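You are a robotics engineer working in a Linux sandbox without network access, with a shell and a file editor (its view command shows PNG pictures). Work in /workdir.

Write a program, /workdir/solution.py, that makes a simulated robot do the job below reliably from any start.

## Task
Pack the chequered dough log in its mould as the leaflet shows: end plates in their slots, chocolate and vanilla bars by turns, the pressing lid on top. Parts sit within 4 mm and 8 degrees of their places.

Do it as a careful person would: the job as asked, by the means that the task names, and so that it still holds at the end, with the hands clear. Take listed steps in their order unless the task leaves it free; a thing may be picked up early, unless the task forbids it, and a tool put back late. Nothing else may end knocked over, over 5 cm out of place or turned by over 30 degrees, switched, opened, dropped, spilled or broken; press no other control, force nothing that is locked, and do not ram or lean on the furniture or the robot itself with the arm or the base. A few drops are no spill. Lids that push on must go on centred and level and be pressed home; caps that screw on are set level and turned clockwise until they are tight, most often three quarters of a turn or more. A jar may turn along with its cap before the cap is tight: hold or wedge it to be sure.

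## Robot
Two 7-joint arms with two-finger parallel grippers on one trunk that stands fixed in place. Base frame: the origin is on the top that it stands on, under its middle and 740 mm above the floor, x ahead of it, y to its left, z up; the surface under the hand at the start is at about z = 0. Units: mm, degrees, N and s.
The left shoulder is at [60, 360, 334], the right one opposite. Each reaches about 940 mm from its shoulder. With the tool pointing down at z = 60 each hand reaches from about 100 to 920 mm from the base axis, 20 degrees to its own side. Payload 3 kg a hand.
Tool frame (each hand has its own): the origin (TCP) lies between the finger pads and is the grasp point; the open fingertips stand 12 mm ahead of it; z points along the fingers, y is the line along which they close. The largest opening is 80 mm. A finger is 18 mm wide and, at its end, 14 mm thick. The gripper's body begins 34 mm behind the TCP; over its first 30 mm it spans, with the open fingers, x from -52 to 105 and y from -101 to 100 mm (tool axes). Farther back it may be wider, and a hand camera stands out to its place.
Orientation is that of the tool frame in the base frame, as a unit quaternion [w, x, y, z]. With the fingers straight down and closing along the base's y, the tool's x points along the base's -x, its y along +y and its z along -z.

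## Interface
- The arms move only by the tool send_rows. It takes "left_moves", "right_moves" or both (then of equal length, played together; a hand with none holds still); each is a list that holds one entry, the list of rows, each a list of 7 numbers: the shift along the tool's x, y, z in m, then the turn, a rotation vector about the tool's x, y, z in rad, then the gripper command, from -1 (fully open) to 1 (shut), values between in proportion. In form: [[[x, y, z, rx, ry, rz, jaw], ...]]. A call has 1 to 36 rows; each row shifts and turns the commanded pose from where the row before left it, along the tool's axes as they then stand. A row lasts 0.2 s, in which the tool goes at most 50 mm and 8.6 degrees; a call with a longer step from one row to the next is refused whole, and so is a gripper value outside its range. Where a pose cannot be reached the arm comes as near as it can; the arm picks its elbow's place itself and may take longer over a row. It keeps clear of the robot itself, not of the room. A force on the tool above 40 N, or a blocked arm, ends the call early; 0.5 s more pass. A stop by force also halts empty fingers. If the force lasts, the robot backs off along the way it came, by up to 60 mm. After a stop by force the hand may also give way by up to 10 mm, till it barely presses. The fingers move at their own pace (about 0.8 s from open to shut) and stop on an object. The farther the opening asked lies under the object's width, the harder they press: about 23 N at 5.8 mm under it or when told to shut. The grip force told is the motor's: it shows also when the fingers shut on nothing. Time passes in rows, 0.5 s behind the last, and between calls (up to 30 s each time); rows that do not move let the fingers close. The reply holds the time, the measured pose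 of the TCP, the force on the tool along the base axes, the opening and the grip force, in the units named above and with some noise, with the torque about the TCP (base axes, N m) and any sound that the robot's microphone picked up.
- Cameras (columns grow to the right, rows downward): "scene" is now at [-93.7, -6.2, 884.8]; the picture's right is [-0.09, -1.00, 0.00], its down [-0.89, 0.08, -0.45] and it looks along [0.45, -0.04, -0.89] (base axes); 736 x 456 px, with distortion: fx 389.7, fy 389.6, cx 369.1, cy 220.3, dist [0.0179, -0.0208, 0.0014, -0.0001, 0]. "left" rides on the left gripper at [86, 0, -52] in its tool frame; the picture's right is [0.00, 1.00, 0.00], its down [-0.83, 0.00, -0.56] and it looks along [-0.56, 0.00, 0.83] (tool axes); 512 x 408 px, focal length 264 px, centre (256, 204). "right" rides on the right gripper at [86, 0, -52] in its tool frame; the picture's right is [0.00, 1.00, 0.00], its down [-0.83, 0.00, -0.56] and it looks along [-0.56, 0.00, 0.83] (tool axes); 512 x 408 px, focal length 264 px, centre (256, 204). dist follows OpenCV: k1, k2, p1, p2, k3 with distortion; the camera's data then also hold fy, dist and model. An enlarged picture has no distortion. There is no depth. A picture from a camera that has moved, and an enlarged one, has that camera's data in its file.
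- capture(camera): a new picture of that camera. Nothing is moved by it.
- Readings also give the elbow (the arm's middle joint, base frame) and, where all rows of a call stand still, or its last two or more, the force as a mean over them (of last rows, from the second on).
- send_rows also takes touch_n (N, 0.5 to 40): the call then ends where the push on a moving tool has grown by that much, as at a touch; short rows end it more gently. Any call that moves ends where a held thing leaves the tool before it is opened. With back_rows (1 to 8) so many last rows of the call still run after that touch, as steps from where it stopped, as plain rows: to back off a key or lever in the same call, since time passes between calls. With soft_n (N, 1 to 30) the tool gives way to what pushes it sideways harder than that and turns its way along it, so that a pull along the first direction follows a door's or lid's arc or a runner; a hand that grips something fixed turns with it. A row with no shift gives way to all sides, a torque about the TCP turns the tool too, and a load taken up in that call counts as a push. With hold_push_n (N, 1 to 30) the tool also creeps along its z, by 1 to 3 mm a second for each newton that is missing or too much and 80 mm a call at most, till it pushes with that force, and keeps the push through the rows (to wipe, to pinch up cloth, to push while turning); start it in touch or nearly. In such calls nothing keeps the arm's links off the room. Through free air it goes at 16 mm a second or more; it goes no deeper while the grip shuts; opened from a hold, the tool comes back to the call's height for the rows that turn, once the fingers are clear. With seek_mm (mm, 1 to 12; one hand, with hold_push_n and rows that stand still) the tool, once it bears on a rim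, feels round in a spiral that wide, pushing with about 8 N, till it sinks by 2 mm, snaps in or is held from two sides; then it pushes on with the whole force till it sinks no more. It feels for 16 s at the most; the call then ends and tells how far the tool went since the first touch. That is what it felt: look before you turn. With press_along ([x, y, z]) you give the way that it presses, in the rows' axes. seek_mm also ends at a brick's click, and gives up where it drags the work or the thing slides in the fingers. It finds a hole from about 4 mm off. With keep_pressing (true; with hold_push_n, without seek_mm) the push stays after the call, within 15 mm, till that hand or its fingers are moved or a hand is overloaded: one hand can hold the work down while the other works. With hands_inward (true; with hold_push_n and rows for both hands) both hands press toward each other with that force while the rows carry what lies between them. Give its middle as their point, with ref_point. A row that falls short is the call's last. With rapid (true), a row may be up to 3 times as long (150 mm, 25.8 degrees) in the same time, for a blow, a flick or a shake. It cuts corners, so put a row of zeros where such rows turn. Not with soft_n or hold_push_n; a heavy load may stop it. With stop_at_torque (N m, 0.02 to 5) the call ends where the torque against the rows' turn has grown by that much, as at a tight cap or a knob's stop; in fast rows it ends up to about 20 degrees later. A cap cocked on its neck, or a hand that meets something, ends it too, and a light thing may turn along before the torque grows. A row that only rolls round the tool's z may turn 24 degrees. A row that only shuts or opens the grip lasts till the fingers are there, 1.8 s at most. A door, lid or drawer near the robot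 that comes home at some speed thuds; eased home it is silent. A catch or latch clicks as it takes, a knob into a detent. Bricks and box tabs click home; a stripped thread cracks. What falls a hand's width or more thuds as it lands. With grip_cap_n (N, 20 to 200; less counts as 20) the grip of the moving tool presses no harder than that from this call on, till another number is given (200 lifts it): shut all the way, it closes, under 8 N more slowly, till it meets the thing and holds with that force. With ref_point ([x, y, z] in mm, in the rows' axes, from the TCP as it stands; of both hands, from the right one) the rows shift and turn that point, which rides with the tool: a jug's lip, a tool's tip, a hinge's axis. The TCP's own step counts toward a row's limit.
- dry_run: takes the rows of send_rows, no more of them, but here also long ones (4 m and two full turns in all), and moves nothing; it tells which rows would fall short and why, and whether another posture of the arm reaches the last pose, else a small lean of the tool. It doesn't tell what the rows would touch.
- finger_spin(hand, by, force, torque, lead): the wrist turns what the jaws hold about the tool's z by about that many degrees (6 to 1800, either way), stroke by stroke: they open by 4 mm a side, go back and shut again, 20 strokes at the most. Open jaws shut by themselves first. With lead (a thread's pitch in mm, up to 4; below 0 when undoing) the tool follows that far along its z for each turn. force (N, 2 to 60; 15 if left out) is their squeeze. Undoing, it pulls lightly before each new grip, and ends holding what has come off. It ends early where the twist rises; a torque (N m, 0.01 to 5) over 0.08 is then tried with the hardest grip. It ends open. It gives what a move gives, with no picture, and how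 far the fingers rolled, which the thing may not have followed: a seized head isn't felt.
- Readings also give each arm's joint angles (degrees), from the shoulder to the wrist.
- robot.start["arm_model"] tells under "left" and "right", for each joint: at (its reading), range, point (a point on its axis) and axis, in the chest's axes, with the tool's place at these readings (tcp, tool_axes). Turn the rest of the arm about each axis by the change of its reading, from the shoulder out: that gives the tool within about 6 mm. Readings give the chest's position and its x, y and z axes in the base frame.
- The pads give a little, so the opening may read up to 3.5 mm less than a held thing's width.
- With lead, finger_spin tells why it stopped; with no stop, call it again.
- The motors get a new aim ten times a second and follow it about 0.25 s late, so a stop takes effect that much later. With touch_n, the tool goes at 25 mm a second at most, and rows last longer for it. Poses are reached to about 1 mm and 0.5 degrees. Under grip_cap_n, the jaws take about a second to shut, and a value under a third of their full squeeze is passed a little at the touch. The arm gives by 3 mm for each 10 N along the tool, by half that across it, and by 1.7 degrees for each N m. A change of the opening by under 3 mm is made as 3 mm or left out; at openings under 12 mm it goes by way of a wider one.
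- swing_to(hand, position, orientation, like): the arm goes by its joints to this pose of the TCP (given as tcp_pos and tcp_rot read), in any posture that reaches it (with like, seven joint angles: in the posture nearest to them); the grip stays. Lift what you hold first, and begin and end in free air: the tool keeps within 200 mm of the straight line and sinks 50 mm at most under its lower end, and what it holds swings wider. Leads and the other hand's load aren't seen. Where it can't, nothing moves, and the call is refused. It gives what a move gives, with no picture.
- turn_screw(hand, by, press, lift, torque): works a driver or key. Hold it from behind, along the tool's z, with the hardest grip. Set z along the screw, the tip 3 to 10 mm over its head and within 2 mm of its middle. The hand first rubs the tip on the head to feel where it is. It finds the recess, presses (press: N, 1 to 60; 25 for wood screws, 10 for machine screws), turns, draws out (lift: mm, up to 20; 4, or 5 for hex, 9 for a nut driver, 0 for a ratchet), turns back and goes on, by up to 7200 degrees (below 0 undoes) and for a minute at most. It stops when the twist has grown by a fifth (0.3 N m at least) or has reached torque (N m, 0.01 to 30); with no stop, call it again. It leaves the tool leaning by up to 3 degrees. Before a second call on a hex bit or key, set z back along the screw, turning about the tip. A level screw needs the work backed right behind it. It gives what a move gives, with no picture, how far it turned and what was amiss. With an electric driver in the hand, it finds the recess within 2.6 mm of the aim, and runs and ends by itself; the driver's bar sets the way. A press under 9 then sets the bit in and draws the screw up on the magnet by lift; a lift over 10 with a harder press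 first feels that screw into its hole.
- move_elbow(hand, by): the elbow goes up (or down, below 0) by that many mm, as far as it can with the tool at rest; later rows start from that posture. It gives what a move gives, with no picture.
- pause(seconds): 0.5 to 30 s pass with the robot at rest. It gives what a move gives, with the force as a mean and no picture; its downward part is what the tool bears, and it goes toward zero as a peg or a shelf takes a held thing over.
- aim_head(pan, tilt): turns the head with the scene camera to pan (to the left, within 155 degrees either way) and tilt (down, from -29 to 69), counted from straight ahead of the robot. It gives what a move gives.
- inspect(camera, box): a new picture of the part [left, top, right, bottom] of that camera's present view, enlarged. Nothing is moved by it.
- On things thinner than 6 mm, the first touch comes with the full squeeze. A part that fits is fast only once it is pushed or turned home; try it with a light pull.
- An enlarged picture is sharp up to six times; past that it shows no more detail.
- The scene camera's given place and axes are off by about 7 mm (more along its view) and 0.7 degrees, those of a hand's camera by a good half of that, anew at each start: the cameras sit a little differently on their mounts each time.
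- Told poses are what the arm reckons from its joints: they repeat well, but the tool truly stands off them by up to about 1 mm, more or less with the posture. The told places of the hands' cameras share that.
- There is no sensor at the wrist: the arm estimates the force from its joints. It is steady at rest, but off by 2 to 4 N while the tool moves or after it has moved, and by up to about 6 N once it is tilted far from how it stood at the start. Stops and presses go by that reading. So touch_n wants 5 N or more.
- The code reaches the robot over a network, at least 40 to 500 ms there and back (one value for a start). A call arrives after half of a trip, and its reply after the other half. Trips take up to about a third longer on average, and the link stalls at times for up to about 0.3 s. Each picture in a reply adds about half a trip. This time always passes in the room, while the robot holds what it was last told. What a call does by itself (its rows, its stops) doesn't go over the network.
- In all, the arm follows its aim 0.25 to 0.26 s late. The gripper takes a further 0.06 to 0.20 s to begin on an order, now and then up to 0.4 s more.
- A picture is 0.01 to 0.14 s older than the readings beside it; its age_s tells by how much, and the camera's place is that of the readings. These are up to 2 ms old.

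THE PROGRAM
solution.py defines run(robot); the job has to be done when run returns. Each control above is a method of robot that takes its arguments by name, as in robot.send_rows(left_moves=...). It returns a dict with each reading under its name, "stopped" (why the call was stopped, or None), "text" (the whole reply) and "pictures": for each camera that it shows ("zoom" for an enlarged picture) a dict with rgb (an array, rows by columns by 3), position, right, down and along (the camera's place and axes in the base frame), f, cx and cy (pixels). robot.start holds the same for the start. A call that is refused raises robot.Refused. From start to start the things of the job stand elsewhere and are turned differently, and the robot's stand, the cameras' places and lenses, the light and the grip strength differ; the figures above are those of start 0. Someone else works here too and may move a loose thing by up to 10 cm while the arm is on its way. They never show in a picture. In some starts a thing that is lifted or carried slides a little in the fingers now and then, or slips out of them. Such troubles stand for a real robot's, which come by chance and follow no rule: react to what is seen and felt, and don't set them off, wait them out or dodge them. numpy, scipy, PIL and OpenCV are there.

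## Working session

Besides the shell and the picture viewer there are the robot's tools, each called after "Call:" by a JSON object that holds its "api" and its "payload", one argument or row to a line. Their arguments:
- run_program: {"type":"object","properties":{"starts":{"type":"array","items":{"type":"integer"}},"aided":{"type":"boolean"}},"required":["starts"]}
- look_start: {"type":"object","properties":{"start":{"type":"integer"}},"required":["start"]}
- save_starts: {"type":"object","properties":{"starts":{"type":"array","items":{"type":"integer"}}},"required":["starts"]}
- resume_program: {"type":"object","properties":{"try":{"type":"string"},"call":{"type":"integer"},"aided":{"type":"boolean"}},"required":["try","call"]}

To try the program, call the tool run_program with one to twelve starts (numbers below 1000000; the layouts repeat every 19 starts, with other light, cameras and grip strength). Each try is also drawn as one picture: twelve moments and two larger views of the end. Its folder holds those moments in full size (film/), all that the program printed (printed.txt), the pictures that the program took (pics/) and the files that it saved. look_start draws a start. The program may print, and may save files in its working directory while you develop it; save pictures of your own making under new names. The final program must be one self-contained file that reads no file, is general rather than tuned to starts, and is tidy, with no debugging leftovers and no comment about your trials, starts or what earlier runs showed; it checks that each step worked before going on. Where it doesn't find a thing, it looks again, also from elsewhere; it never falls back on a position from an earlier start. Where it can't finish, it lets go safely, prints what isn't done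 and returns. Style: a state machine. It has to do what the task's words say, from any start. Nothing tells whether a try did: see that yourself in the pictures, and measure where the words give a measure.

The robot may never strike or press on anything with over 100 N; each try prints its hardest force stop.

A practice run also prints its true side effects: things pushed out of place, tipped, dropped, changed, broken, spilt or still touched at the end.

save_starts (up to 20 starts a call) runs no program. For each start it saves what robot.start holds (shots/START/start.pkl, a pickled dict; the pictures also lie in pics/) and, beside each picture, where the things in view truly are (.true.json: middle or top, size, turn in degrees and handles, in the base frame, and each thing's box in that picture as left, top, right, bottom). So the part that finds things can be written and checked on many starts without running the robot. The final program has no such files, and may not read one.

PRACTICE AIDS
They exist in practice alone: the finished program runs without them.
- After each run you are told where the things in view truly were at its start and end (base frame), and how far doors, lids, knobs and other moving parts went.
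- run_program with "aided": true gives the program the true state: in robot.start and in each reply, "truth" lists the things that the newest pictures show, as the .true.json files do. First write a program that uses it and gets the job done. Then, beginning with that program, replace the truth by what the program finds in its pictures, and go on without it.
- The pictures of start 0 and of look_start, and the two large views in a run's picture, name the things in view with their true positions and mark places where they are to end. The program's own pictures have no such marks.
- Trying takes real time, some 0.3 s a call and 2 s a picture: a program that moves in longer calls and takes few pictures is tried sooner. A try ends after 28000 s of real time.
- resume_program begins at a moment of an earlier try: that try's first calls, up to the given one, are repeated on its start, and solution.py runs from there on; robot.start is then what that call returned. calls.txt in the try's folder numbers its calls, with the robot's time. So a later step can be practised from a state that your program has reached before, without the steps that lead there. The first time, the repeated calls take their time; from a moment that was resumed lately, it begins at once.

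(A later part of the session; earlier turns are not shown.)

View /workdir/dev/a.png

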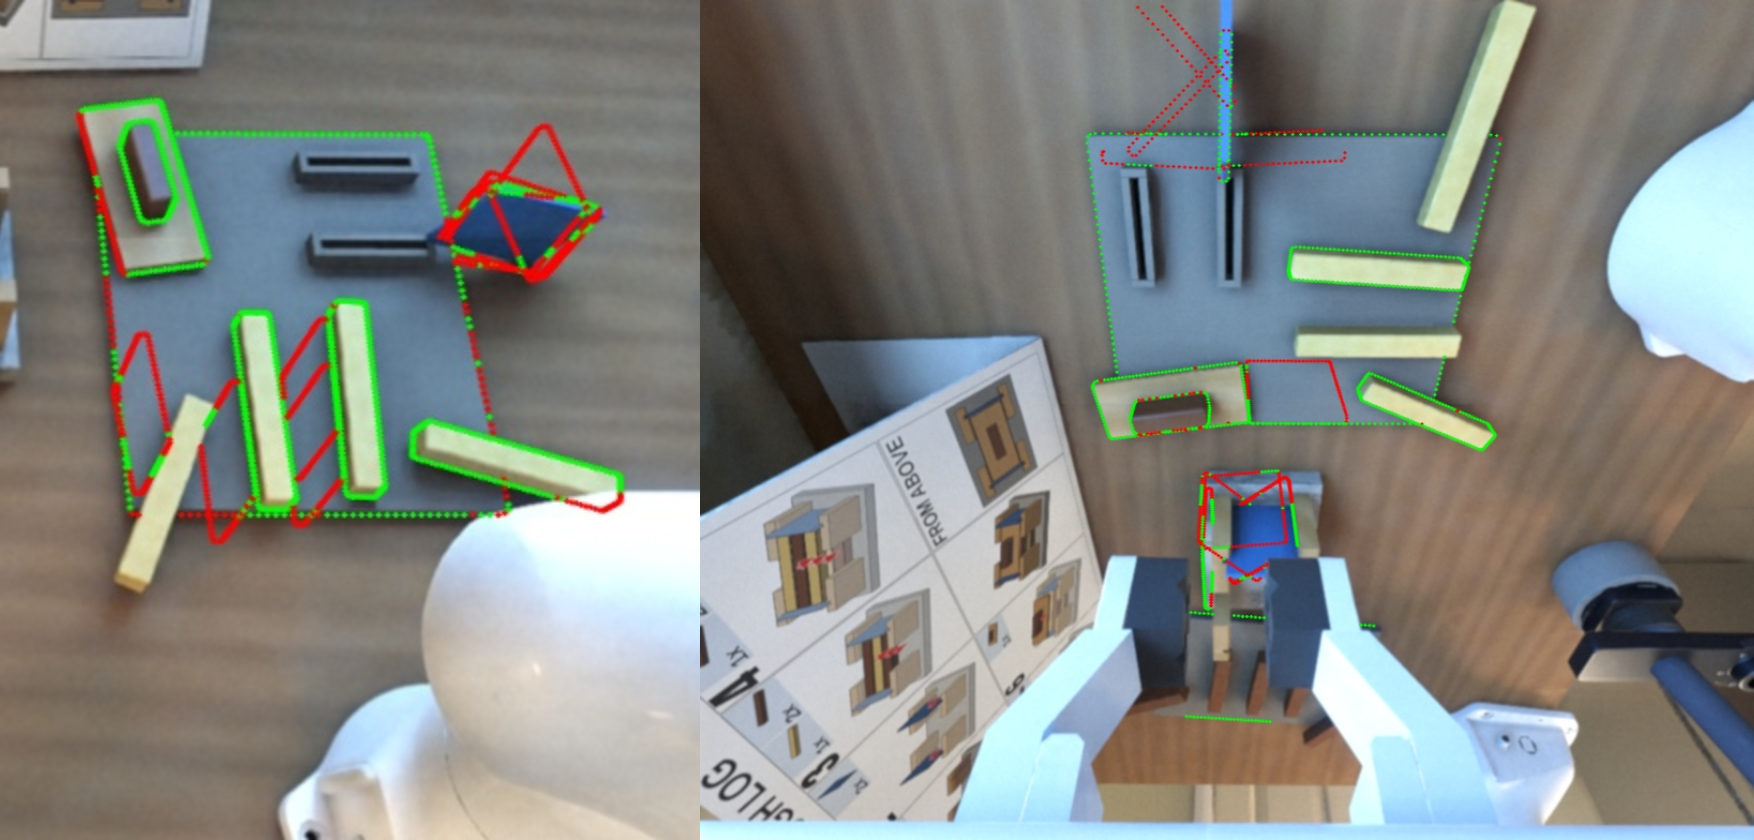

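```bash
cd /workdir; wc -l src/*.py; cat src/a_geometry.py src/b_shapes.py
```

```text
  246 src/a_geometry.py
  151 src/b_shapes.py
  316 src/c_vision.py
  117 src/d_bench.py
  141 src/e_arm.py
  295 src/f_plan.py
  314 src/g_job.py
 1580 total
"""Packs the chequered dough log: two end plates, nine bars by turns, then the pressing lid.

Lengths are in mm, angles in degrees. Poses are 4 x 4 matrices in the base frame.
"""
import collections
import contextlib
import functools
import itertools

import cv2
import numpy as np
from scipy.optimize import linprog
from scipy.spatial import ConvexHull
from scipy.spatial.transform import Rotation

X, Y, Z = np.eye(3)
SIGNS = (-1, 1)


# ---------------------------------------------------------------- geometry

def unit(v):
    v = np.asarray(v, float)
    return v / np.maximum(np.linalg.norm(v, axis=-1, keepdims=True), 1e-12)


def dot(a, b):
    return np.sum(a * b, axis=-1)


def apply(R, v):
    return np.einsum('...ij,...j->...i', R, v)


def turn(axis, degrees):
    """Rotation matrix (or a stack of them) about a unit axis."""
    K, a = np.cross(np.eye(3), axis), np.radians(degrees)[..., None, None]
    return np.eye(3) + np.sin(a) * K + (1 - np.cos(a)) * (K @ K)


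def turn_vector(R):
    return Rotation.from_matrix(R).as_rotvec(degrees=True)


def turn_by(vector):
    return Rotation.from_rotvec(vector, degrees=True).as_matrix()


def angle_about(axis, a, b):
    """The turn about an axis that takes direction a to direction b."""
    return np.degrees(np.arctan2(dot(axis, np.cross(a, b)), dot(a, b) - dot(axis, a) * dot(axis, b)))


def frame(p=(0, 0, 0), R=np.eye(3)):
    T = np.eye(4)
    T[:3, :3], T[:3, 3] = R, p
    return T


def flat(x, y, z, yaw=0.0):
    return frame((x, y, z), turn(Z, yaw))


def inverse(T):
    return frame(-T[:3, :3].T @ T[:3, 3], T[:3, :3].T)


def carry(T, points):
    return np.asarray(points, float) @ T[:3, :3].T + T[:3, 3]


def raised(T, by):
    return frame((0, 0, by)) @ T


def at_height(T, z):
    return raised(T, z - T[2, 3])


def yaw_of(T):
    return angle_about(Z, X, T[:3, 0])


def levelled(T):
    return flat(*T[:3, 3], yaw_of(T))


def tilt_of(T):
    return np.degrees(np.arccos(min(1.0, abs(T[2, 2]))))


def apart(A, B):
    """Distance and angle between two poses."""
    return np.linalg.norm(A[:3, 3] - B[:3, 3]), np.linalg.norm(turn_vector(A[:3, :3].T @ B[:3, :3]))


def between(A, B, share):
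    return frame(A[:3, 3] + share * (B - A)[:3, 3], A[:3, :3] @ turn_by(share * turn_vector(A[:3, :3].T @ B[:3, :3])))


def glide(way, step=25.0, twist=7.5):
    """Poses in even, straight steps through the corners of a way, without its first."""
    poses = []
    for A, B in zip(way, way[1:]):
        n = int(np.ceil(max(*np.divide(apart(A, B), (step, twist)), 1)))
        poses += [between(A, B, share) for share in np.arange(1, n + 1) / n]
    return poses


DOWNWARD = frame(R=np.diag([-1.0, 1, -1]))
HALF_TURN = flat(0, 0, 0, 180)


def nearest_twin(pose, to):
    """Of a pose and the same turned end for end, the one that is turned more like another."""
    return min(pose, pose @ HALF_TURN, key=lambda twin: apart(twin, to)[1])


class Boxes:
    """A set of boxes, each with a pose and half sizes: the bulk of things, to keep clear of."""

    def __init__(self, poses=(), halves=()):
        self.poses, self.halves = np.reshape(poses, (-1, 4, 4)), np.reshape(halves, (-1, 3))

    @classmethod
    def spanning(cls, *spans):
        """Boxes from their (low, high) along x, y and z."""
        spans = np.array(spans, float)
        return cls([frame(s.mean(1)) for s in spans], np.ptp(spans, axis=2) / 2)

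    def __add__(self, other):
        return Boxes(np.concatenate([self.poses, other.poses]), np.concatenate([self.halves, other.halves]))

    def at(self, *poses):
        """A copy of these boxes at each of the poses."""
        return Boxes(np.array(poses)[:, None] @ self.poses, np.tile(self.halves, (len(poses), 1)))

    @property
    def corners(self):
        local = self.halves[:, None] * list(itertools.product(SIGNS, repeat=3))
        return (apply(self.poses[:, None, :3, :3], local) + self.poses[:, None, :3, 3]).reshape(-1, 3)

    def grown(self, by):
        return Boxes(self.poses, self.halves + by)

    def local(self, points):
        return np.einsum('bji,...bj->...bi', self.poses[:, :3, :3], points[..., None, :] - self.poses[:, :3, 3])

    def distance(self, points):
        """From each point to the nearest box."""
        return np.linalg.norm(np.maximum(np.abs(self.local(points)) - self.halves, 0), axis=-1).min(-1, initial=1e3)

    def top(self, points):
        """At each point, how high the boxes reach that begin under it; 0 where there are none."""
        ends = np.stack([sign * self.halves - self.local(points) for sign in SIGNS]) / (self.poses[:, 2, :3] + 1e-9)
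        low, high = ends.min(0).max(-1), ends.max(0).min(-1)
        return np.where(low < np.minimum(high, 0), high + points[..., 2:], 0).max(-1, initial=0)

    def gap(self, other, far=60.0):
        """The least gap to other boxes by their separating planes, below 0 where they overlap."""
        offset = other.poses[None, :, :3, 3] - self.poses[:, None, :3, 3]
        reach = np.linalg.norm(self.halves, axis=1)[:, None] + np.linalg.norm(other.halves, axis=1)
        i, j = np.nonzero(np.linalg.norm(offset, axis=2) - reach < far)
        A, B = self.poses[i, :3, :3], other.poses[j, :3, :3]
        a, b = A.swapaxes(1, 2), B.swapaxes(1, 2)
        crossed = np.cross(a[:, :, None], b[:, None]).reshape(-1, 9, 3)
        crossed = np.where(np.linalg.norm(crossed, axis=2, keepdims=True) > 1e-3, unit(crossed), a[:, :1])
        n = np.concatenate([a, b, crossed], 1)
        gaps = np.abs(apply(n, offset[i, j])) - apply(np.abs(n @ A), self.halves[i]) - apply(np.abs(n @ B), other.halves[j])
        return gaps.max(1, initial=-1e3).min(initial=far)


def two_turns(w1, w2, a, b, sign):
    """Angles about the square axes w2, then w1, that take vector a to vector b."""
    s, t = dot(w1, b), dot(w2, a)
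    with np.errstate(invalid='ignore'):
        u = sign * np.sqrt(dot(a, a) - s * s - t * t)
    c = s[..., None] * w1 + t[..., None] * w2 + u[..., None] * np.cross(w1, w2)
    return angle_about(w1, c, b), angle_about(w2, a, c)


class Kinematics:
    """Forward and inverse kinematics of one arm, from the robot's own description."""

    def __init__(self, model, chest):
        self.at = np.array(model['at'], float)
        self.low, self.high = np.array(model['range'], float).T
        self.point = np.array(model['point'], float) + chest
        self.axis = unit(model['axis'])
        self.tcp = np.array(model['tcp'], float) + chest
        self.tool = Rotation.from_matrix(np.array(model['tool_axes'], float).T).as_matrix()

    def forward(self, q):
        """Joint points, joint axes, TCP and tool axes for a stack of postures."""
        q = np.atleast_2d(q)
        R, t = np.tile(np.eye(3), (len(q), 1, 1)), np.zeros((len(q), 3))
        points, axes = [], []
        for j in range(7):
            points.append(R @ self.point[j] + t)
            axes.append(R @ self.axis[j])
            R = R @ turn(self.axis[j], q[:, j] - self.at[j])
            t = points[-1] - R @ self.point[j]
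        return np.stack(points, 1), np.stack(axes, 1), R @ self.tcp + t, R @ self.tool

    def poses(self, q):
        return [frame(p, R) for p, R in zip(*self.forward(q)[2:])]

    def postures(self, T, step=5.0):
        """All postures within the joint ranges that reach a pose, for each step of the last joint."""
        w, (S, E, W, F) = self.axis, self.point[[1, 3, 5, 6]]
        R = T[:3, :3] @ self.tool.T
        d7 = np.arange(self.low[6], self.high[6], step) - self.at[6]
        G = R @ turn(w[6], -d7)
        wrist = T[:3, 3] + R @ (F - self.tcp) + G @ (W - F)
        a, b = np.linalg.norm(S - E), np.linalg.norm(W - E)
        cosine = (a * a + b * b - dot(wrist - S, wrist - S)) / (2 * a * b)
        ok = np.abs(cosine) < 1
        d7, G, wrist = d7[ok], G[ok], wrist[ok]
        bend = angle_about(w[3], S - E, W - E)
        d4 = np.sign(bend) * np.degrees(np.arccos(cosine[ok])) - bend
        R4 = turn(w[3], d4)
        shoulder = E - W + apply(R4.swapaxes(1, 2), S - E)
        found = []
        for flip in SIGNS:
            d5, d6 = two_turns(w[4], w[5], apply(G.swapaxes(1, 2), S - wrist), shoulder, flip)
            rest = G @ (R4 @ turn(w[4], np.nan_to_num(d5)) @ turn(w[5], np.nan_to_num(d6))).swapaxes(1, 2)
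            for side in SIGNS:
                d1, d2 = two_turns(w[0], w[1], w[2], rest @ w[2], side)
                first = turn(w[0], np.nan_to_num(d1)) @ turn(w[1], np.nan_to_num(d2))
                d3 = angle_about(w[2], w[1], first.swapaxes(1, 2) @ rest @ w[1])
                found.append(np.stack([d1, d2, d3, d4, d5, d6, d7], 1) + self.at)
        middle = (self.low + self.high) / 2
        q = (np.concatenate(found) - middle + 180) % 360 - 180 + middle
        return q[self.slack(q) > 0]

    def slack(self, q):
        """Degrees to the nearest joint limit."""
        return np.minimum(q - self.low, self.high - q).min(-1)

    def step(self, chain, T):
        """The least joint motion that takes the tool of each chain (as forward gives them) to a near pose."""
        points, axes, tcp, tool = chain
        spin = np.cross(tool.swapaxes(1, 2), T[:3, :3].T).sum(1) / 2
        miss = np.hstack([(T[:3, 3] - tcp) / 300, spin])
        J = np.concatenate([np.cross(axes, tcp[:, None] - points) / 300, axes], 2)
        return np.degrees(J @ np.linalg.solve(J.swapaxes(1, 2) @ J + 1e-4 * np.eye(6), miss[..., None]))[..., 0]


# ---------------------------------------------------------------- the things of the job

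def block(*spans, bevel=0.0):
    """Corners of a box from its (low, high) along x, y and z, with all edges bevelled."""
    spans = np.array(spans, float)
    half = np.ptp(spans, axis=1) / 2 - bevel * (1 - np.eye(3))
    return np.concatenate([spans.mean(1) + half * s for s in itertools.product(SIGNS, repeat=3)])


def faces_of(corners):
    """The planes (outward normal, offset) that bound a convex solid."""
    return np.unique(ConvexHull(corners).equations.round(7) + 0.0, axis=0)


class Edges:
    """Evenly spread points on the edges of convex solids, each with the two faces that meet there."""

    def __init__(self, solids, spacing):
        rows = []
        for corners in solids:
            faces = faces_of(corners)
            on = np.abs(corners @ faces[:, :3].T + faces[:, 3]) < 1e-3
            for i, j in itertools.combinations(range(len(faces)), 2):
                ends, along = corners[on[:, i] & on[:, j]], unit(np.cross(faces[i, :3], faces[j, :3]))
                length = np.ptp(ends @ along) if len(ends) else 0
                n = max(int(length / spacing + 0.6), 9 * (length > 4 * spacing))
                rows += [(ends[np.argmin(ends @ along)] + along * length * (k + 0.5) / n, along, faces[i, :3], faces[j, :3])
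                         for k in range(n)]
        self.point, self.along, self.first, self.second = np.array(rows).swapaxes(0, 1)

    def facing(self, eye):
        """How far an eye (or each of a stack) stands before the first and the second face."""
        return [eye @ n.T - dot(n, self.point) for n in (self.first, self.second)]


class Shape:
    """A kind of thing.

    solids: its convex pieces; bulk: boxes round them; outline: a plain solid, or several, to search by;
    tint: the mix of log red, green and blue in which it stands out; creases: whether inner edges show well.
    """

    def __init__(self, name, solids, bulk, outline=None, tint=None, creases=False, spacing=3.0):
        self.name, self.bulk, self.tint, self.creases = name, Boxes.spanning(*bulk), tint, creases
        self.height = -self.bulk.corners[:, 2].min()     # of its origin over what it stands on
        self.faces = [faces_of(s) for s in solids]
        self.edges = Edges(solids, spacing)
        self.outline = Edges(outline or [block(*bulk[0])], 7 * spacing)


class Thing:
    """A shape at a pose, and from how far that was seen."""

    def __init__(self, shape, pose):
        self.shape, self.pose, self.seen_from = shape, pose, np.inf

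    @property
    def bulk(self):
        return self.shape.bulk.at(self.pose)

    def hides(self, points, eye, skin):
        """Which of the points this thing, grown by skin, hides from an eye."""
        local, origin = carry(inverse(self.pose), points), carry(inverse(self.pose), eye)
        hidden = np.zeros(len(points), bool)
        for faces in self.shape.faces:
            start = local @ faces[:, :3].T + faces[:, 3] - skin
            rate = (origin - local) @ faces[:, :3].T
            meet = -start / np.where(np.abs(rate) < 1e-9, 1e-9, rate)
            hidden |= np.where(rate < 0, meet, 0).max(1).clip(0) < np.where(rate < 0, 1, meet).min(1).clip(None, 1)
        return hidden


BAR_LENGTH, BAR_SIDE = 120.0, 18.0
FLOOR, RIM = 20.0, 86.0                      # the mould's floor and the tops of its posts
WALL, SLOT, GAP = 28.0, 64.5, 24.0           # from its middle to the walls, the slots and the posts' inner ends
LANE = 18.7                                  # from its middle to that of a side bar
PLATE_HEIGHT, LID_HEIGHT = 82.0, 36.0
PLATE_TOP = FLOOR + PLATE_HEIGHT


def bar_shape(name, tint, width=BAR_SIDE):
    span = [(-size / 2, size / 2) for size in (BAR_LENGTH, width, BAR_SIDE)]
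    return Shape(name, [block(*span, bevel=1.5)], [span], tint=tint)


def plate_shape():
    h = PLATE_HEIGHT / 2
    span = (-32.5, 32.5), (-2.5, 2.5), (-h, h)
    solid = np.concatenate([block(*span[:2], (2.5 - h, h - 2.5)), block((-31.3, 31.3), (-1.3, 1.3), span[2])])
    return Shape('end plate', [solid], [span], tint=(-0.5, 0, 0.5))


def lid_shape():
    h = LID_HEIGHT / 2
    slab, handle = ((-60, 60), (-27, 27), (-h, 10 - h)), ((-30, 30), (-9, 9), (10.2 - h, h))
    rounded = block(*handle[:2], (6 - h, h), bevel=3.0).clip((-99, -99, 10.2 - h))
    return Shape('pressing lid', [block(*slab, bevel=2.0), rounded], [slab, handle],
                 outline=[block(*slab[:2], (9 - h, 10 - h)), block(*handle)])


def mould_shape():
    base = (-90, 90), (-55, 55), (0, FLOOR)
    solids, bulk = [block(*base)], [base]
    for a, b in itertools.product(SIGNS, repeat=2):
        for ends, face in (((GAP, SLOT - 3), WALL), ((SLOT - 3, SLOT + 3), WALL + 5), ((SLOT + 3, 80), WALL)):
            section = (face, FLOOR + 0.2), (face, RIM - 3), (face + 2, RIM), (44, RIM), (44, FLOOR + 0.2)
            solids.append(np.array([(a * x, b * y, z) for x in ends for y, z in section], float))
        bulk.append((sorted((a * GAP, a * 80)), sorted((b * WALL, b * 44)), (FLOOR, RIM)))
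    return Shape('mould', solids, bulk, outline=[block(*span) for span in bulk], creases=True, spacing=4.0)


def box_shape(name, length, width, height, bevel=0.0, **looks):
    span = (-length / 2, length / 2), (-width / 2, width / 2), (0, height)
    return Shape(name, [block(*span, bevel=bevel)], [span], **looks)


def leaflet_shape():
    """A leaning sheet, with the middle of its lower edge as origin and its back to y."""
    lean, span = frame(R=turn(X, -27.3)), ((-210, 210), (0, 3), (0, 297))
    sheet = carry(lean, block(*span))
    shape = Shape('leaflet', [sheet], [((-210, 210), (130, 193), (0, 240))], outline=[sheet], creases=True, spacing=6.0)
    shape.bulk += Boxes.spanning(span).at(lean)
    return shape


@functools.cache
def hand_shape(opening):
    """The gripper in its tool frame; of its solids only the fingers show in its camera."""
    fingers = [((-10.5, 10.5), sorted((s * opening / 2, s * (opening / 2 + thickness))), along)
               for s in SIGNS for thickness, along in ((14, (-5, 12)), (26, (-34, -5)))]
    body = [((-20, 20), (-103, 103), (-50, -34)), ((-25, 25), (-104, 104), (-105, -50)), ((-32, 32), (-70, 70), (-105, -50)),
            ((-52, -30), (-16, 16), (-80, -44)), ((-45, 45), (-45, 45), (-200, -105))]
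    camera = [((30, 85), (-24, 24), (-95, -59)), ((85, 105), (-24, 24), (-95, -47))]
    return Shape('hand', [block(*span) for span in fingers], fingers + body + camera)


def stand_of(plate):
    return Thing(STAND, raised(levelled(plate.pose), -PLATE.height))


def bulk_of(things):
    return sum((thing.bulk for thing in things), Boxes())


CHOCOLATE, VANILLA = bar_shape('chocolate bar', (1.2, -1.5, 0)), bar_shape('vanilla bar', (-0.6, 1.8, -0.7))
PLATE, LID, MOULD, LEAFLET = plate_shape(), lid_shape(), mould_shape(), leaflet_shape()
BOARD, STAND = box_shape('board', 220, 260, 10, bevel=2.0, tint=(-1.5, 0, 1.5), spacing=5.0), box_shape('stand', 80, 20, 14)
FIXTURES = MOULD, LEAFLET, BOARD
SQUEEZED = {bar: bar_shape(bar.name, bar.tint, 17.25) for bar in (CHOCOLATE, VANILLA)}     # dough gives between the fingers
```

```bash
cd /workdir; cat src/c_vision.py
```

```text
# ---------------------------------------------------------------- seeing

class Camera:
    """One of the robot's cameras, with the correction that takes its told pose to its true one."""

    def __init__(self, robot, name):
        self.robot, self.name, self.fix, self.corrected = robot, name, np.eye(4), False
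        picture = robot.start['pictures'][name]
        self.size = np.array(picture['rgb'].shape[1::-1])
        self.f, self.centre = picture['f'], np.array([picture['cx'], picture['cy']])

    @staticmethod
    def pose_in(picture):
        axes = np.stack([picture['right'], picture['down'], picture['along']], 1)
        return frame(picture['position'], Rotation.from_matrix(axes).as_matrix())

    def look(self, pose, points, tiles=1):
        """An enlarged view of the points from where the camera stands, pieced from tiles x tiles pictures."""
        local = carry(inverse(pose), points)
        pixels = self.centre + self.f * local[:, :2] / np.maximum(local[:, 2:], 1)
        low, high = np.clip([pixels.min(0), pixels.max(0)], 0, self.size)
        span = self.size * np.clip(((high - low) / self.size).max(), 0.2, 1)
        low = np.clip((low + high - span) / 2, 0, self.size - span)
        tile = span / tiles * (1.04 if tiles > 1 else 1)
        corners = [low + (span - tile) * k / max(tiles - 1, 1) for k in np.ndindex(tiles, tiles)]
        return View(self, [self.robot.inspect(camera=self.name, box=[*map(float, c), *map(float, c + tile)])['pictures']['zoom']
                           for c in corners])


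class View:
    """Enlarged pictures from one standpoint, joined into one."""

    def __init__(self, camera, pictures):
        self.camera, self.told, self.f = camera, Camera.pose_in(pictures[0]), pictures[0]['f']
        scales = [self.f / p['f'] for p in pictures]
        firsts = np.array([[-p['cx'] * s, -p['cy'] * s] for p, s in zip(pictures, scales)])
        lasts = firsts + [np.array(p['rgb'].shape[1::-1]) * s for p, s in zip(pictures, scales)]
        self.centre, self.size = -firsts.min(0), (lasts.max(0) - firsts.min(0)).round().astype(int)
        rgb = np.zeros((*self.size[::-1], 3), np.float32)
        for p, s, first in zip(pictures, scales, firsts):
            place = np.hstack([np.eye(2) * s, (first + self.centre + (s - 1) / 2)[:, None]])
            tile = cv2.warpAffine(np.float32(p['rgb']) + 1, place, tuple(self.size.tolist()), borderValue=(-1e6,) * 3)
            shared = (tile[..., 0] > 0) & (rgb[..., 0] > 0)
            gain = np.median(rgb[shared] / tile[shared], axis=0) if shared.any() else 1
            rgb = np.where(tile > 0, tile * gain, rgb)
        self.rgb = cv2.GaussianBlur(rgb, (0, 0), 0.7) + 8

    @property
    def pose(self):
        return self.told @ self.camera.fix

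    def pixels(self, local):
        """Where points given in the camera's frame lie in the picture, and whether they are in it."""
        at = self.centre - 0.5 + self.f * local[..., :2] / np.maximum(local[..., 2:], 1)
        return at, ((at > 2) & (at < self.size - 3)).all(-1) & (local[..., 2] > 1)

    def shows(self, points):
        return self.pixels(carry(inverse(self.pose), points))[1]

    def likeness(self, shape, poses, margin):
        """For each pose, how well the picture stands out inside the shape's outline: 1 at best."""
        poses = (inverse(self.pose) @ poses).astype(np.float32)
        image = cv2.GaussianBlur(np.log(self.rgb), (0, 0), margin / 2.5 * self.f / np.median(poses[:, 2, 3].clip(100)))
        image = image if shape.tint is None else (image @ np.float32(shape.tint))[..., None]
        ground = np.percentile(image[::8, ::8][self.rgb[::8, ::8, 1] > 9], 0 if shape in FIXTURES else 35)
        e, scores = shape.outline, []
        for part in np.array_split(poses, len(poses) // 2000 + 1):
            R, t = part[:, :3, :3].swapaxes(1, 2), part[:, :3, 3]
            a, b = e.facing(-apply(R, t))
            rim = a * b < 0
            out = unit(e.first * np.abs(b)[..., None] + e.second * np.abs(a)[..., None])
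            at, seen = self.pixels(np.stack([e.point - margin * out, e.point + margin * out]) @ R + t[:, None])
            at, seen = np.rint(at * seen[..., None]).astype(int), seen.all(0) & rim
            inner, outer = image[at[..., 1], at[..., 0]]
            step = np.linalg.norm(inner - outer, axis=-1) / 2 if shape.tint is None else (inner - np.maximum(outer, ground))[..., 0]
            scores.append(np.sum(np.tanh(step / 0.25) * seen, 1) / np.maximum(seen.sum(1), 0.8 * rim.sum(1) + 1e-6))
        return np.concatenate(scores)

    def match(self, thing, others, reach):
        """Seeks the thing's visible edges within reach of where its pose puts them.

        Gives the edge points, the direction across each, how far off the edge shows, its contrast and a pixel's size there.
        """
        e, T, eye = thing.shape.edges, thing.pose, self.pose[:3, 3]
        a, b = e.facing(carry(inverse(T), eye))
        rim = a * b < 0
        use = rim | ((a > 0) & (b > 0) & (dot(e.first, e.second) < 0.85) & thing.shape.creases)
        points, along, outward = carry(T, e.point[use]), e.along[use] @ T[:3, :3].T, (e.first + e.second)[use] @ T[:3, :3].T
        across = np.cross(along, unit(points - eye))
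        ok = self.shows(points) & (np.linalg.norm(across, axis=1) > 0.25)
        across = unit(across * np.sign(dot(across, outward) + 1e-9)[:, None])
        ok[ok] = ~thing.hides(points[ok] + 0.1 * unit(outward[ok]), eye, 0.0)
        ok[ok] = ~self.inside(thing, points[ok])
        for other in others:
            ok[ok] = ~other.hides(points[ok], eye, -0.3)
        points, along, across = points[ok], along[ok], across[ok]
        grain = carry(inverse(self.pose), points)[:, 2] / self.f
        if not len(points):
            return points, across, grain, grain, grain
        reach = reach + 1.5 * grain[:, None]
        offsets = reach * np.linspace(-1, 1, 25)
        width = np.maximum(reach / 12, 0.8 * grain[:, None])
        spots = (points[:, None, None, None] + across[:, None, None, None] * (offsets[..., None] + width[..., None] * SIGNS)[..., None, None]
                 + along[:, None, None, None] * np.linspace(-1.2, 1.2, 4)[:, None])
        at = self.pixels(carry(inverse(self.pose), spots))[0].astype(np.float32)
        colour = cv2.remap(self.rgb, at.reshape(len(points), -1, 2), None, cv2.INTER_LINEAR, borderMode=cv2.BORDER_REPLICATE)
        colour = colour.reshape(*at.shape[:-1], 3).mean(3)
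        step = (colour[:, :, 0] - colour[:, :, 1]) / colour.mean((1, 2))[:, None]
        strength = np.linalg.norm(step, axis=2)
        if thing.shape.tint is not None:
            strength = np.maximum(0.12 * strength + step @ (thing.shape.tint - np.mean(thing.shape.tint)), 0)
        peak = (strength[:, 1:-1] >= strength[:, :-2]) & (strength[:, 1:-1] > strength[:, 2:])
        k = np.argmax(peak * strength[:, 1:-1] * np.exp(-1.5 * np.linspace(-1, 1, 25)[1:-1] ** 2), 1) + 1
        i = np.arange(len(points))
        before, best, after = strength[i, k - 1], strength[i, k], strength[i, k + 1]
        found = offsets[i, k] + reach[:, 0] / 24 * np.clip((before - after) / np.minimum(before - 2 * best + after, -1e-9), -1, 1)
        return points, across, found, best * peak.any(1), grain

    @staticmethod
    def inside(thing, points):
        """Which points lie where two of the thing's own solids join."""
        local = carry(inverse(thing.pose), points)
        return sum(((local @ f[:, :3].T + f[:, 3]).max(1) < 0.05).astype(int) for f in thing.shape.faces) > 1


FAINT = 0.03     # the least contrast that counts as an edge


def fit(thing, views, others, spread, reaches=(6, 4, 2.5, 1.5, 1, 0.7), camera_spread=None):
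    """Moves a thing till its edges lie on those in the views; gives the share of its visible edges that then do.

    spread tells how far it may be from its first pose, along and about its own axes;
    with camera_spread the camera's correction is found as well. Blur may make an outline a little fat or thin all round.
    """
    first, camera = thing.pose, views[0].camera
    swell = 1e-4 if thing.shape.creases else 0.3
    stiffness = np.array([*spread, *(camera_spread or [1e-4] * 6), swell]) ** -2.0
    for reach in reaches:
        rows, found, grain = [], [], []
        for view in views:
            points, across, offset, contrast, size = view.match(thing, others, reach)
            keep = contrast > FAINT
            terms = []
            for T, sign in ((thing.pose, 1), (view.pose, -1)):
                n = across[keep] @ T[:3, :3]
                terms += [sign * n, sign * np.radians(np.cross(carry(inverse(T), points[keep]), n))]
            rows.append(np.hstack(terms + [size[keep, None]]))
            found.append(offset[keep])
            grain.append(size[keep])
        J, found, grain = np.vstack(rows), np.concatenate(found), np.concatenate(grain)
        moved = inverse(first) @ thing.pose, np.eye(4) if camera_spread is None else camera.fix
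        so_far = np.concatenate([(*T[:3, 3], *turn_vector(T[:3, :3])) for T in moved] + [(0,)])
        change = np.zeros(13)
        for round_ in range(8):
            tolerance = np.maximum(0.12 + 0.4 * grain, reach / (2 + round_))
            weight = 1 / (1 + ((found - J @ change) / tolerance) ** 2) / (2 * tolerance) ** 2
            change = np.linalg.solve(J.T @ (J * weight[:, None]) + np.diag(stiffness), J.T @ (weight * found) - stiffness * so_far)
        thing.pose = thing.pose @ frame(change[:3], turn_by(change[3:6]))
        if camera_spread is not None:
            camera.fix = camera.fix @ frame(change[6:9], turn_by(change[9:12]))
    return support(thing, views, others)


def support(thing, views, others):
    """The share of the thing's visible edges that the views bear out."""
    good = count = 0
    for view in views:
        _, _, offset, contrast, grain = view.match(thing, others, 1.0)
        pixels = (offset / grain)[contrast > FAINT]
        swell = np.clip(np.median(pixels), -1.5, 0.5) if len(pixels) and not thing.shape.creases else 0
        good += np.sum((contrast > FAINT) & (np.abs(offset - swell * grain) < 0.3 + 0.6 * grain))
        count += len(offset)
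    return good / max(count, 25)


SURE = 0.6     # the support from which a thing counts as seen


def best_fit(thing, views, others, starts, schedules=((1.0, 1.0, 0.7), (3.5, 2.5, 1.5, 1.0, 0.7))):
    """Fits a thing from one first pose and spread after another, to the nearest edges and to the strongest; keeps the best."""
    share, best = -1.0, thing.pose
    for start, spread in starts:
        for reaches in schedules:
            thing.pose = start
            again = fit(thing, views, others, spread, reaches)
            if again > share + 0.02:
                share, best = again, thing.pose
        if share > 0.95:
            break
    thing.pose, thing.seen_from = best, apart(views[0].pose, best)[0]
    return share


def come_to_rest(shape, pose, ground):
    """How a part that is set down level at a pose would lie on the ground there."""
    x, y = shape.bulk.halves[0, :2] - 1.5
    foot = np.array([(u, v, 0) for u in np.linspace(-x, x, 40) for v in np.linspace(-y, y, 4)])
    level = at_height(levelled(pose), max(pose[2, 3] - shape.height - 3, 3))
    plane = linprog(Z, -(foot + Z), -ground.top(carry(level, foot)), bounds=(None, None)).x
    along, up = unit((1, 0, plane[0])), unit((-plane[0], -plane[1], 1))
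    return at_height(level, plane[2] + shape.height / up[2]) @ frame(R=np.stack([along, np.cross(up, along), up], 1))


def resting_poses(shape, pose, eye, ground):
    """The ways that a part may lie on the ground and show to an eye about where the pose does."""
    def on_ray(z):
        return frame((pose[:3, 3] - eye) * (z - pose[2, 3]) / (pose[2, 3] - eye[2])) @ pose

    found = []
    levels = ground.top(ground.poses[:, :3, 3])[np.linalg.norm((ground.poses - pose)[:, :2, 3], axis=1) < 200]
    heights = sorted({shape.height + 5 * round(level / 5) for level in (0, *levels) if level < 110}, key=lambda z: abs(z - pose[2, 3]))
    for shift, z in itertools.product((0 * X, 6 * X, -6 * X, 5 * Y, -5 * Y, 14 * X, -14 * X), heights):
        rest = come_to_rest(shape, on_ray(z) @ frame(shift), ground)
        rest = frame(on_ray(rest[2, 3])[:3, 3], rest[:3, :3])
        if abs(rest[2, 3] - z) < 12 and tilt_of(rest) < 40 and all(max(apart(rest, other)) > 3 for other in found):
            found.append(rest)
            yield rest


def settle(thing, views, others):
    """Fits a thing that is known to a centimetre or two; gives its support."""
    shape, first, view = thing.shape, thing.pose, views[0]

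    def lined_up(pose, xs, ys, yaws):
        poses = pose @ np.array([flat(x, y, 0, yaw) for x in xs for y in ys for yaw in yaws])
        return poses[view.likeness(shape, poses, 2 * (ys[1] - ys[0])).argmax()]

    if shape in FIXTURES:
        first, spread = at_height(levelled(first), 0), (10, 10, 0.3 if view.camera.corrected else 15, 0.01, 0.01, 4)
        starts = first, lined_up(first, range(-24, 25, 3), range(-24, 25, 3), (-3, 0, 3))
        return best_fit(thing, views, others, [(pose, spread) for pose in starts], [(10, 7, 5, 3, 2, 1.2, 0.8)])

    def starts():
        rests = [first] if shape is PLATE else resting_poses(shape, first, view.pose[:3, 3], bulk_of(others))
        for rest in rests:
            pose = lined_up(rest, range(-8, 9, 2), np.arange(-9, 10, 1.5), range(-8, 9, 2))
            for x in (0, -4, 4) if apart(view.pose, pose)[0] < 200 else (0,):
                yield pose @ frame((x, 0, 0)), (5, 5, 0.2, 0.3, 0.2, 4) if tilt_of(rest) < 2 else (5, 5, 0.7, 2, 1.5, 4)

    return best_fit(thing, views, others + [stand_of(thing)] * (shape is PLATE), starts())


def settle_held(part, view, hand):
    """Fits a part that is held, and may have slid or swung between the fingers; gives its support."""
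    held, spread = Thing(SQUEEZED.get(part.shape, part.shape), part.pose), (3, 0.5, 1, 0.7, 1.5, 0.7)

    def starts():
        yield part.pose, spread
        pivot = frame(carry(inverse(part.pose), hand.pose[:3, 3]))
        poses = part.pose @ pivot @ np.array([frame(R=turn(Y, pitch)) @ frame((x, 0, z)) for pitch in range(-60, 61, 3)
                                              for x in range(-30, 31, 2) for z in range(-20, 3, 2)]) @ inverse(pivot)
        yield poses[view.likeness(held.shape, poses, 2).argmax()], spread

    share = best_fit(held, [view], [hand], starts())
    part.pose = held.pose
    return share


def correct_camera(mould, views, spread):
    """Finds the correction of the views' camera on the mould; gives the mould's support."""
    seen, view = Thing(MOULD, mould.pose), views[0]
    settle(seen, [view], [])
    mould.pose = at_height(seen.pose, 0) if spread[0] > 1 else mould.pose
    view.camera.fix = inverse(view.told) @ frame((mould.pose - seen.pose)[:3, 3]) @ view.pose
    share = fit(mould, views, [], spread, (14, 10, 7, 5, 3.5, 2.5, 1.5, 1, 0.7, 0.7), camera_spread=(5, 5, 5, 0.5, 0.5, 0.5))
    view.camera.corrected = share > SURE
    return share


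def seek(shape, view, area, others, most=1, level=None):
    """Up to so many things of a shape that the view shows in an area (low and high x and y), beside the others.

    They are sought on the table and the boards, or else at a given level.
    """
    step, yaws = {MOULD: (10, range(0, 180, 10)), LEAFLET: (14, range(-120, -59, 4)), BOARD: (12, range(0, 180, 5)),
                  PLATE: (10, range(0, 180, 12)), LID: (9, range(0, 180, 10))}.get(shape, (7, range(0, 180, 8)))
    spots = np.array([(x, y, 0) for x in np.arange(*area[:, 0], step) for y in np.arange(*area[:, 1], step)], float)
    if shape not in FIXTURES:
        spots[:, 2] = shape.height + (level or bulk_of(others).top(spots + 5 * Z))
    spots = spots[view.shows(spots)]
    if most < 1 or not len(spots):
        return []
    poses = np.tile([flat(0, 0, 0, yaw) for yaw in yaws], (len(spots), 1, 1, 1))
    poses[..., :3, 3] += spots[:, None]
    poses = poses.reshape(-1, 4, 4)
    scores, sure, likely = view.likeness(shape, poses, 0.7 * step), [], {}
    poses, scores = poses[scores > 0.4], scores[scores > 0.4]
    for _ in range(most + 14):
        if len(sure) == most or not len(poses):
            break
        thing = Thing(shape, poses[scores.argmax()])
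        far = thing.bulk.distance(poses[:, :3, 3]) > step
        poses, scores = poses[far], scores[far]
        known = others + sure + list(likely)
        belief = sighting(thing, view, known) if stands_free(thing, view, known, 12) else 0
        if belief > 0.25:
            sure.append(thing)
        elif belief > 0:
            likely[thing] = belief
    return (sure + sorted(likely, key=likely.get, reverse=True))[:most]


def stands_free(thing, view, others, play):
    """Whether a thing would be in plain view, and not inside another."""
    shown, whole = (len(view.match(thing, cover, 1.0)[0]) for cover in (others, []))
    return shown > 0.6 * whole and thing.bulk.gap(bulk_of(others)) > -play


def sighting(thing, view, others):
    """Fits a thing to a view, and tells by how much its edges and its colour show better than they have to."""
    share = settle(thing, [view], others)
    colour = view.likeness(thing.shape, thing.pose[None], 4)[0]
    least, both = (0.35, 0.85) if thing.shape is BOARD else (0.4, 1.1) if thing.shape in FIXTURES else (0.5, 1.35)
    return share + colour - both if min(share, colour) > least and stands_free(thing, view, others, 4 + 20 * (thing.shape in FIXTURES)) else -1
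```

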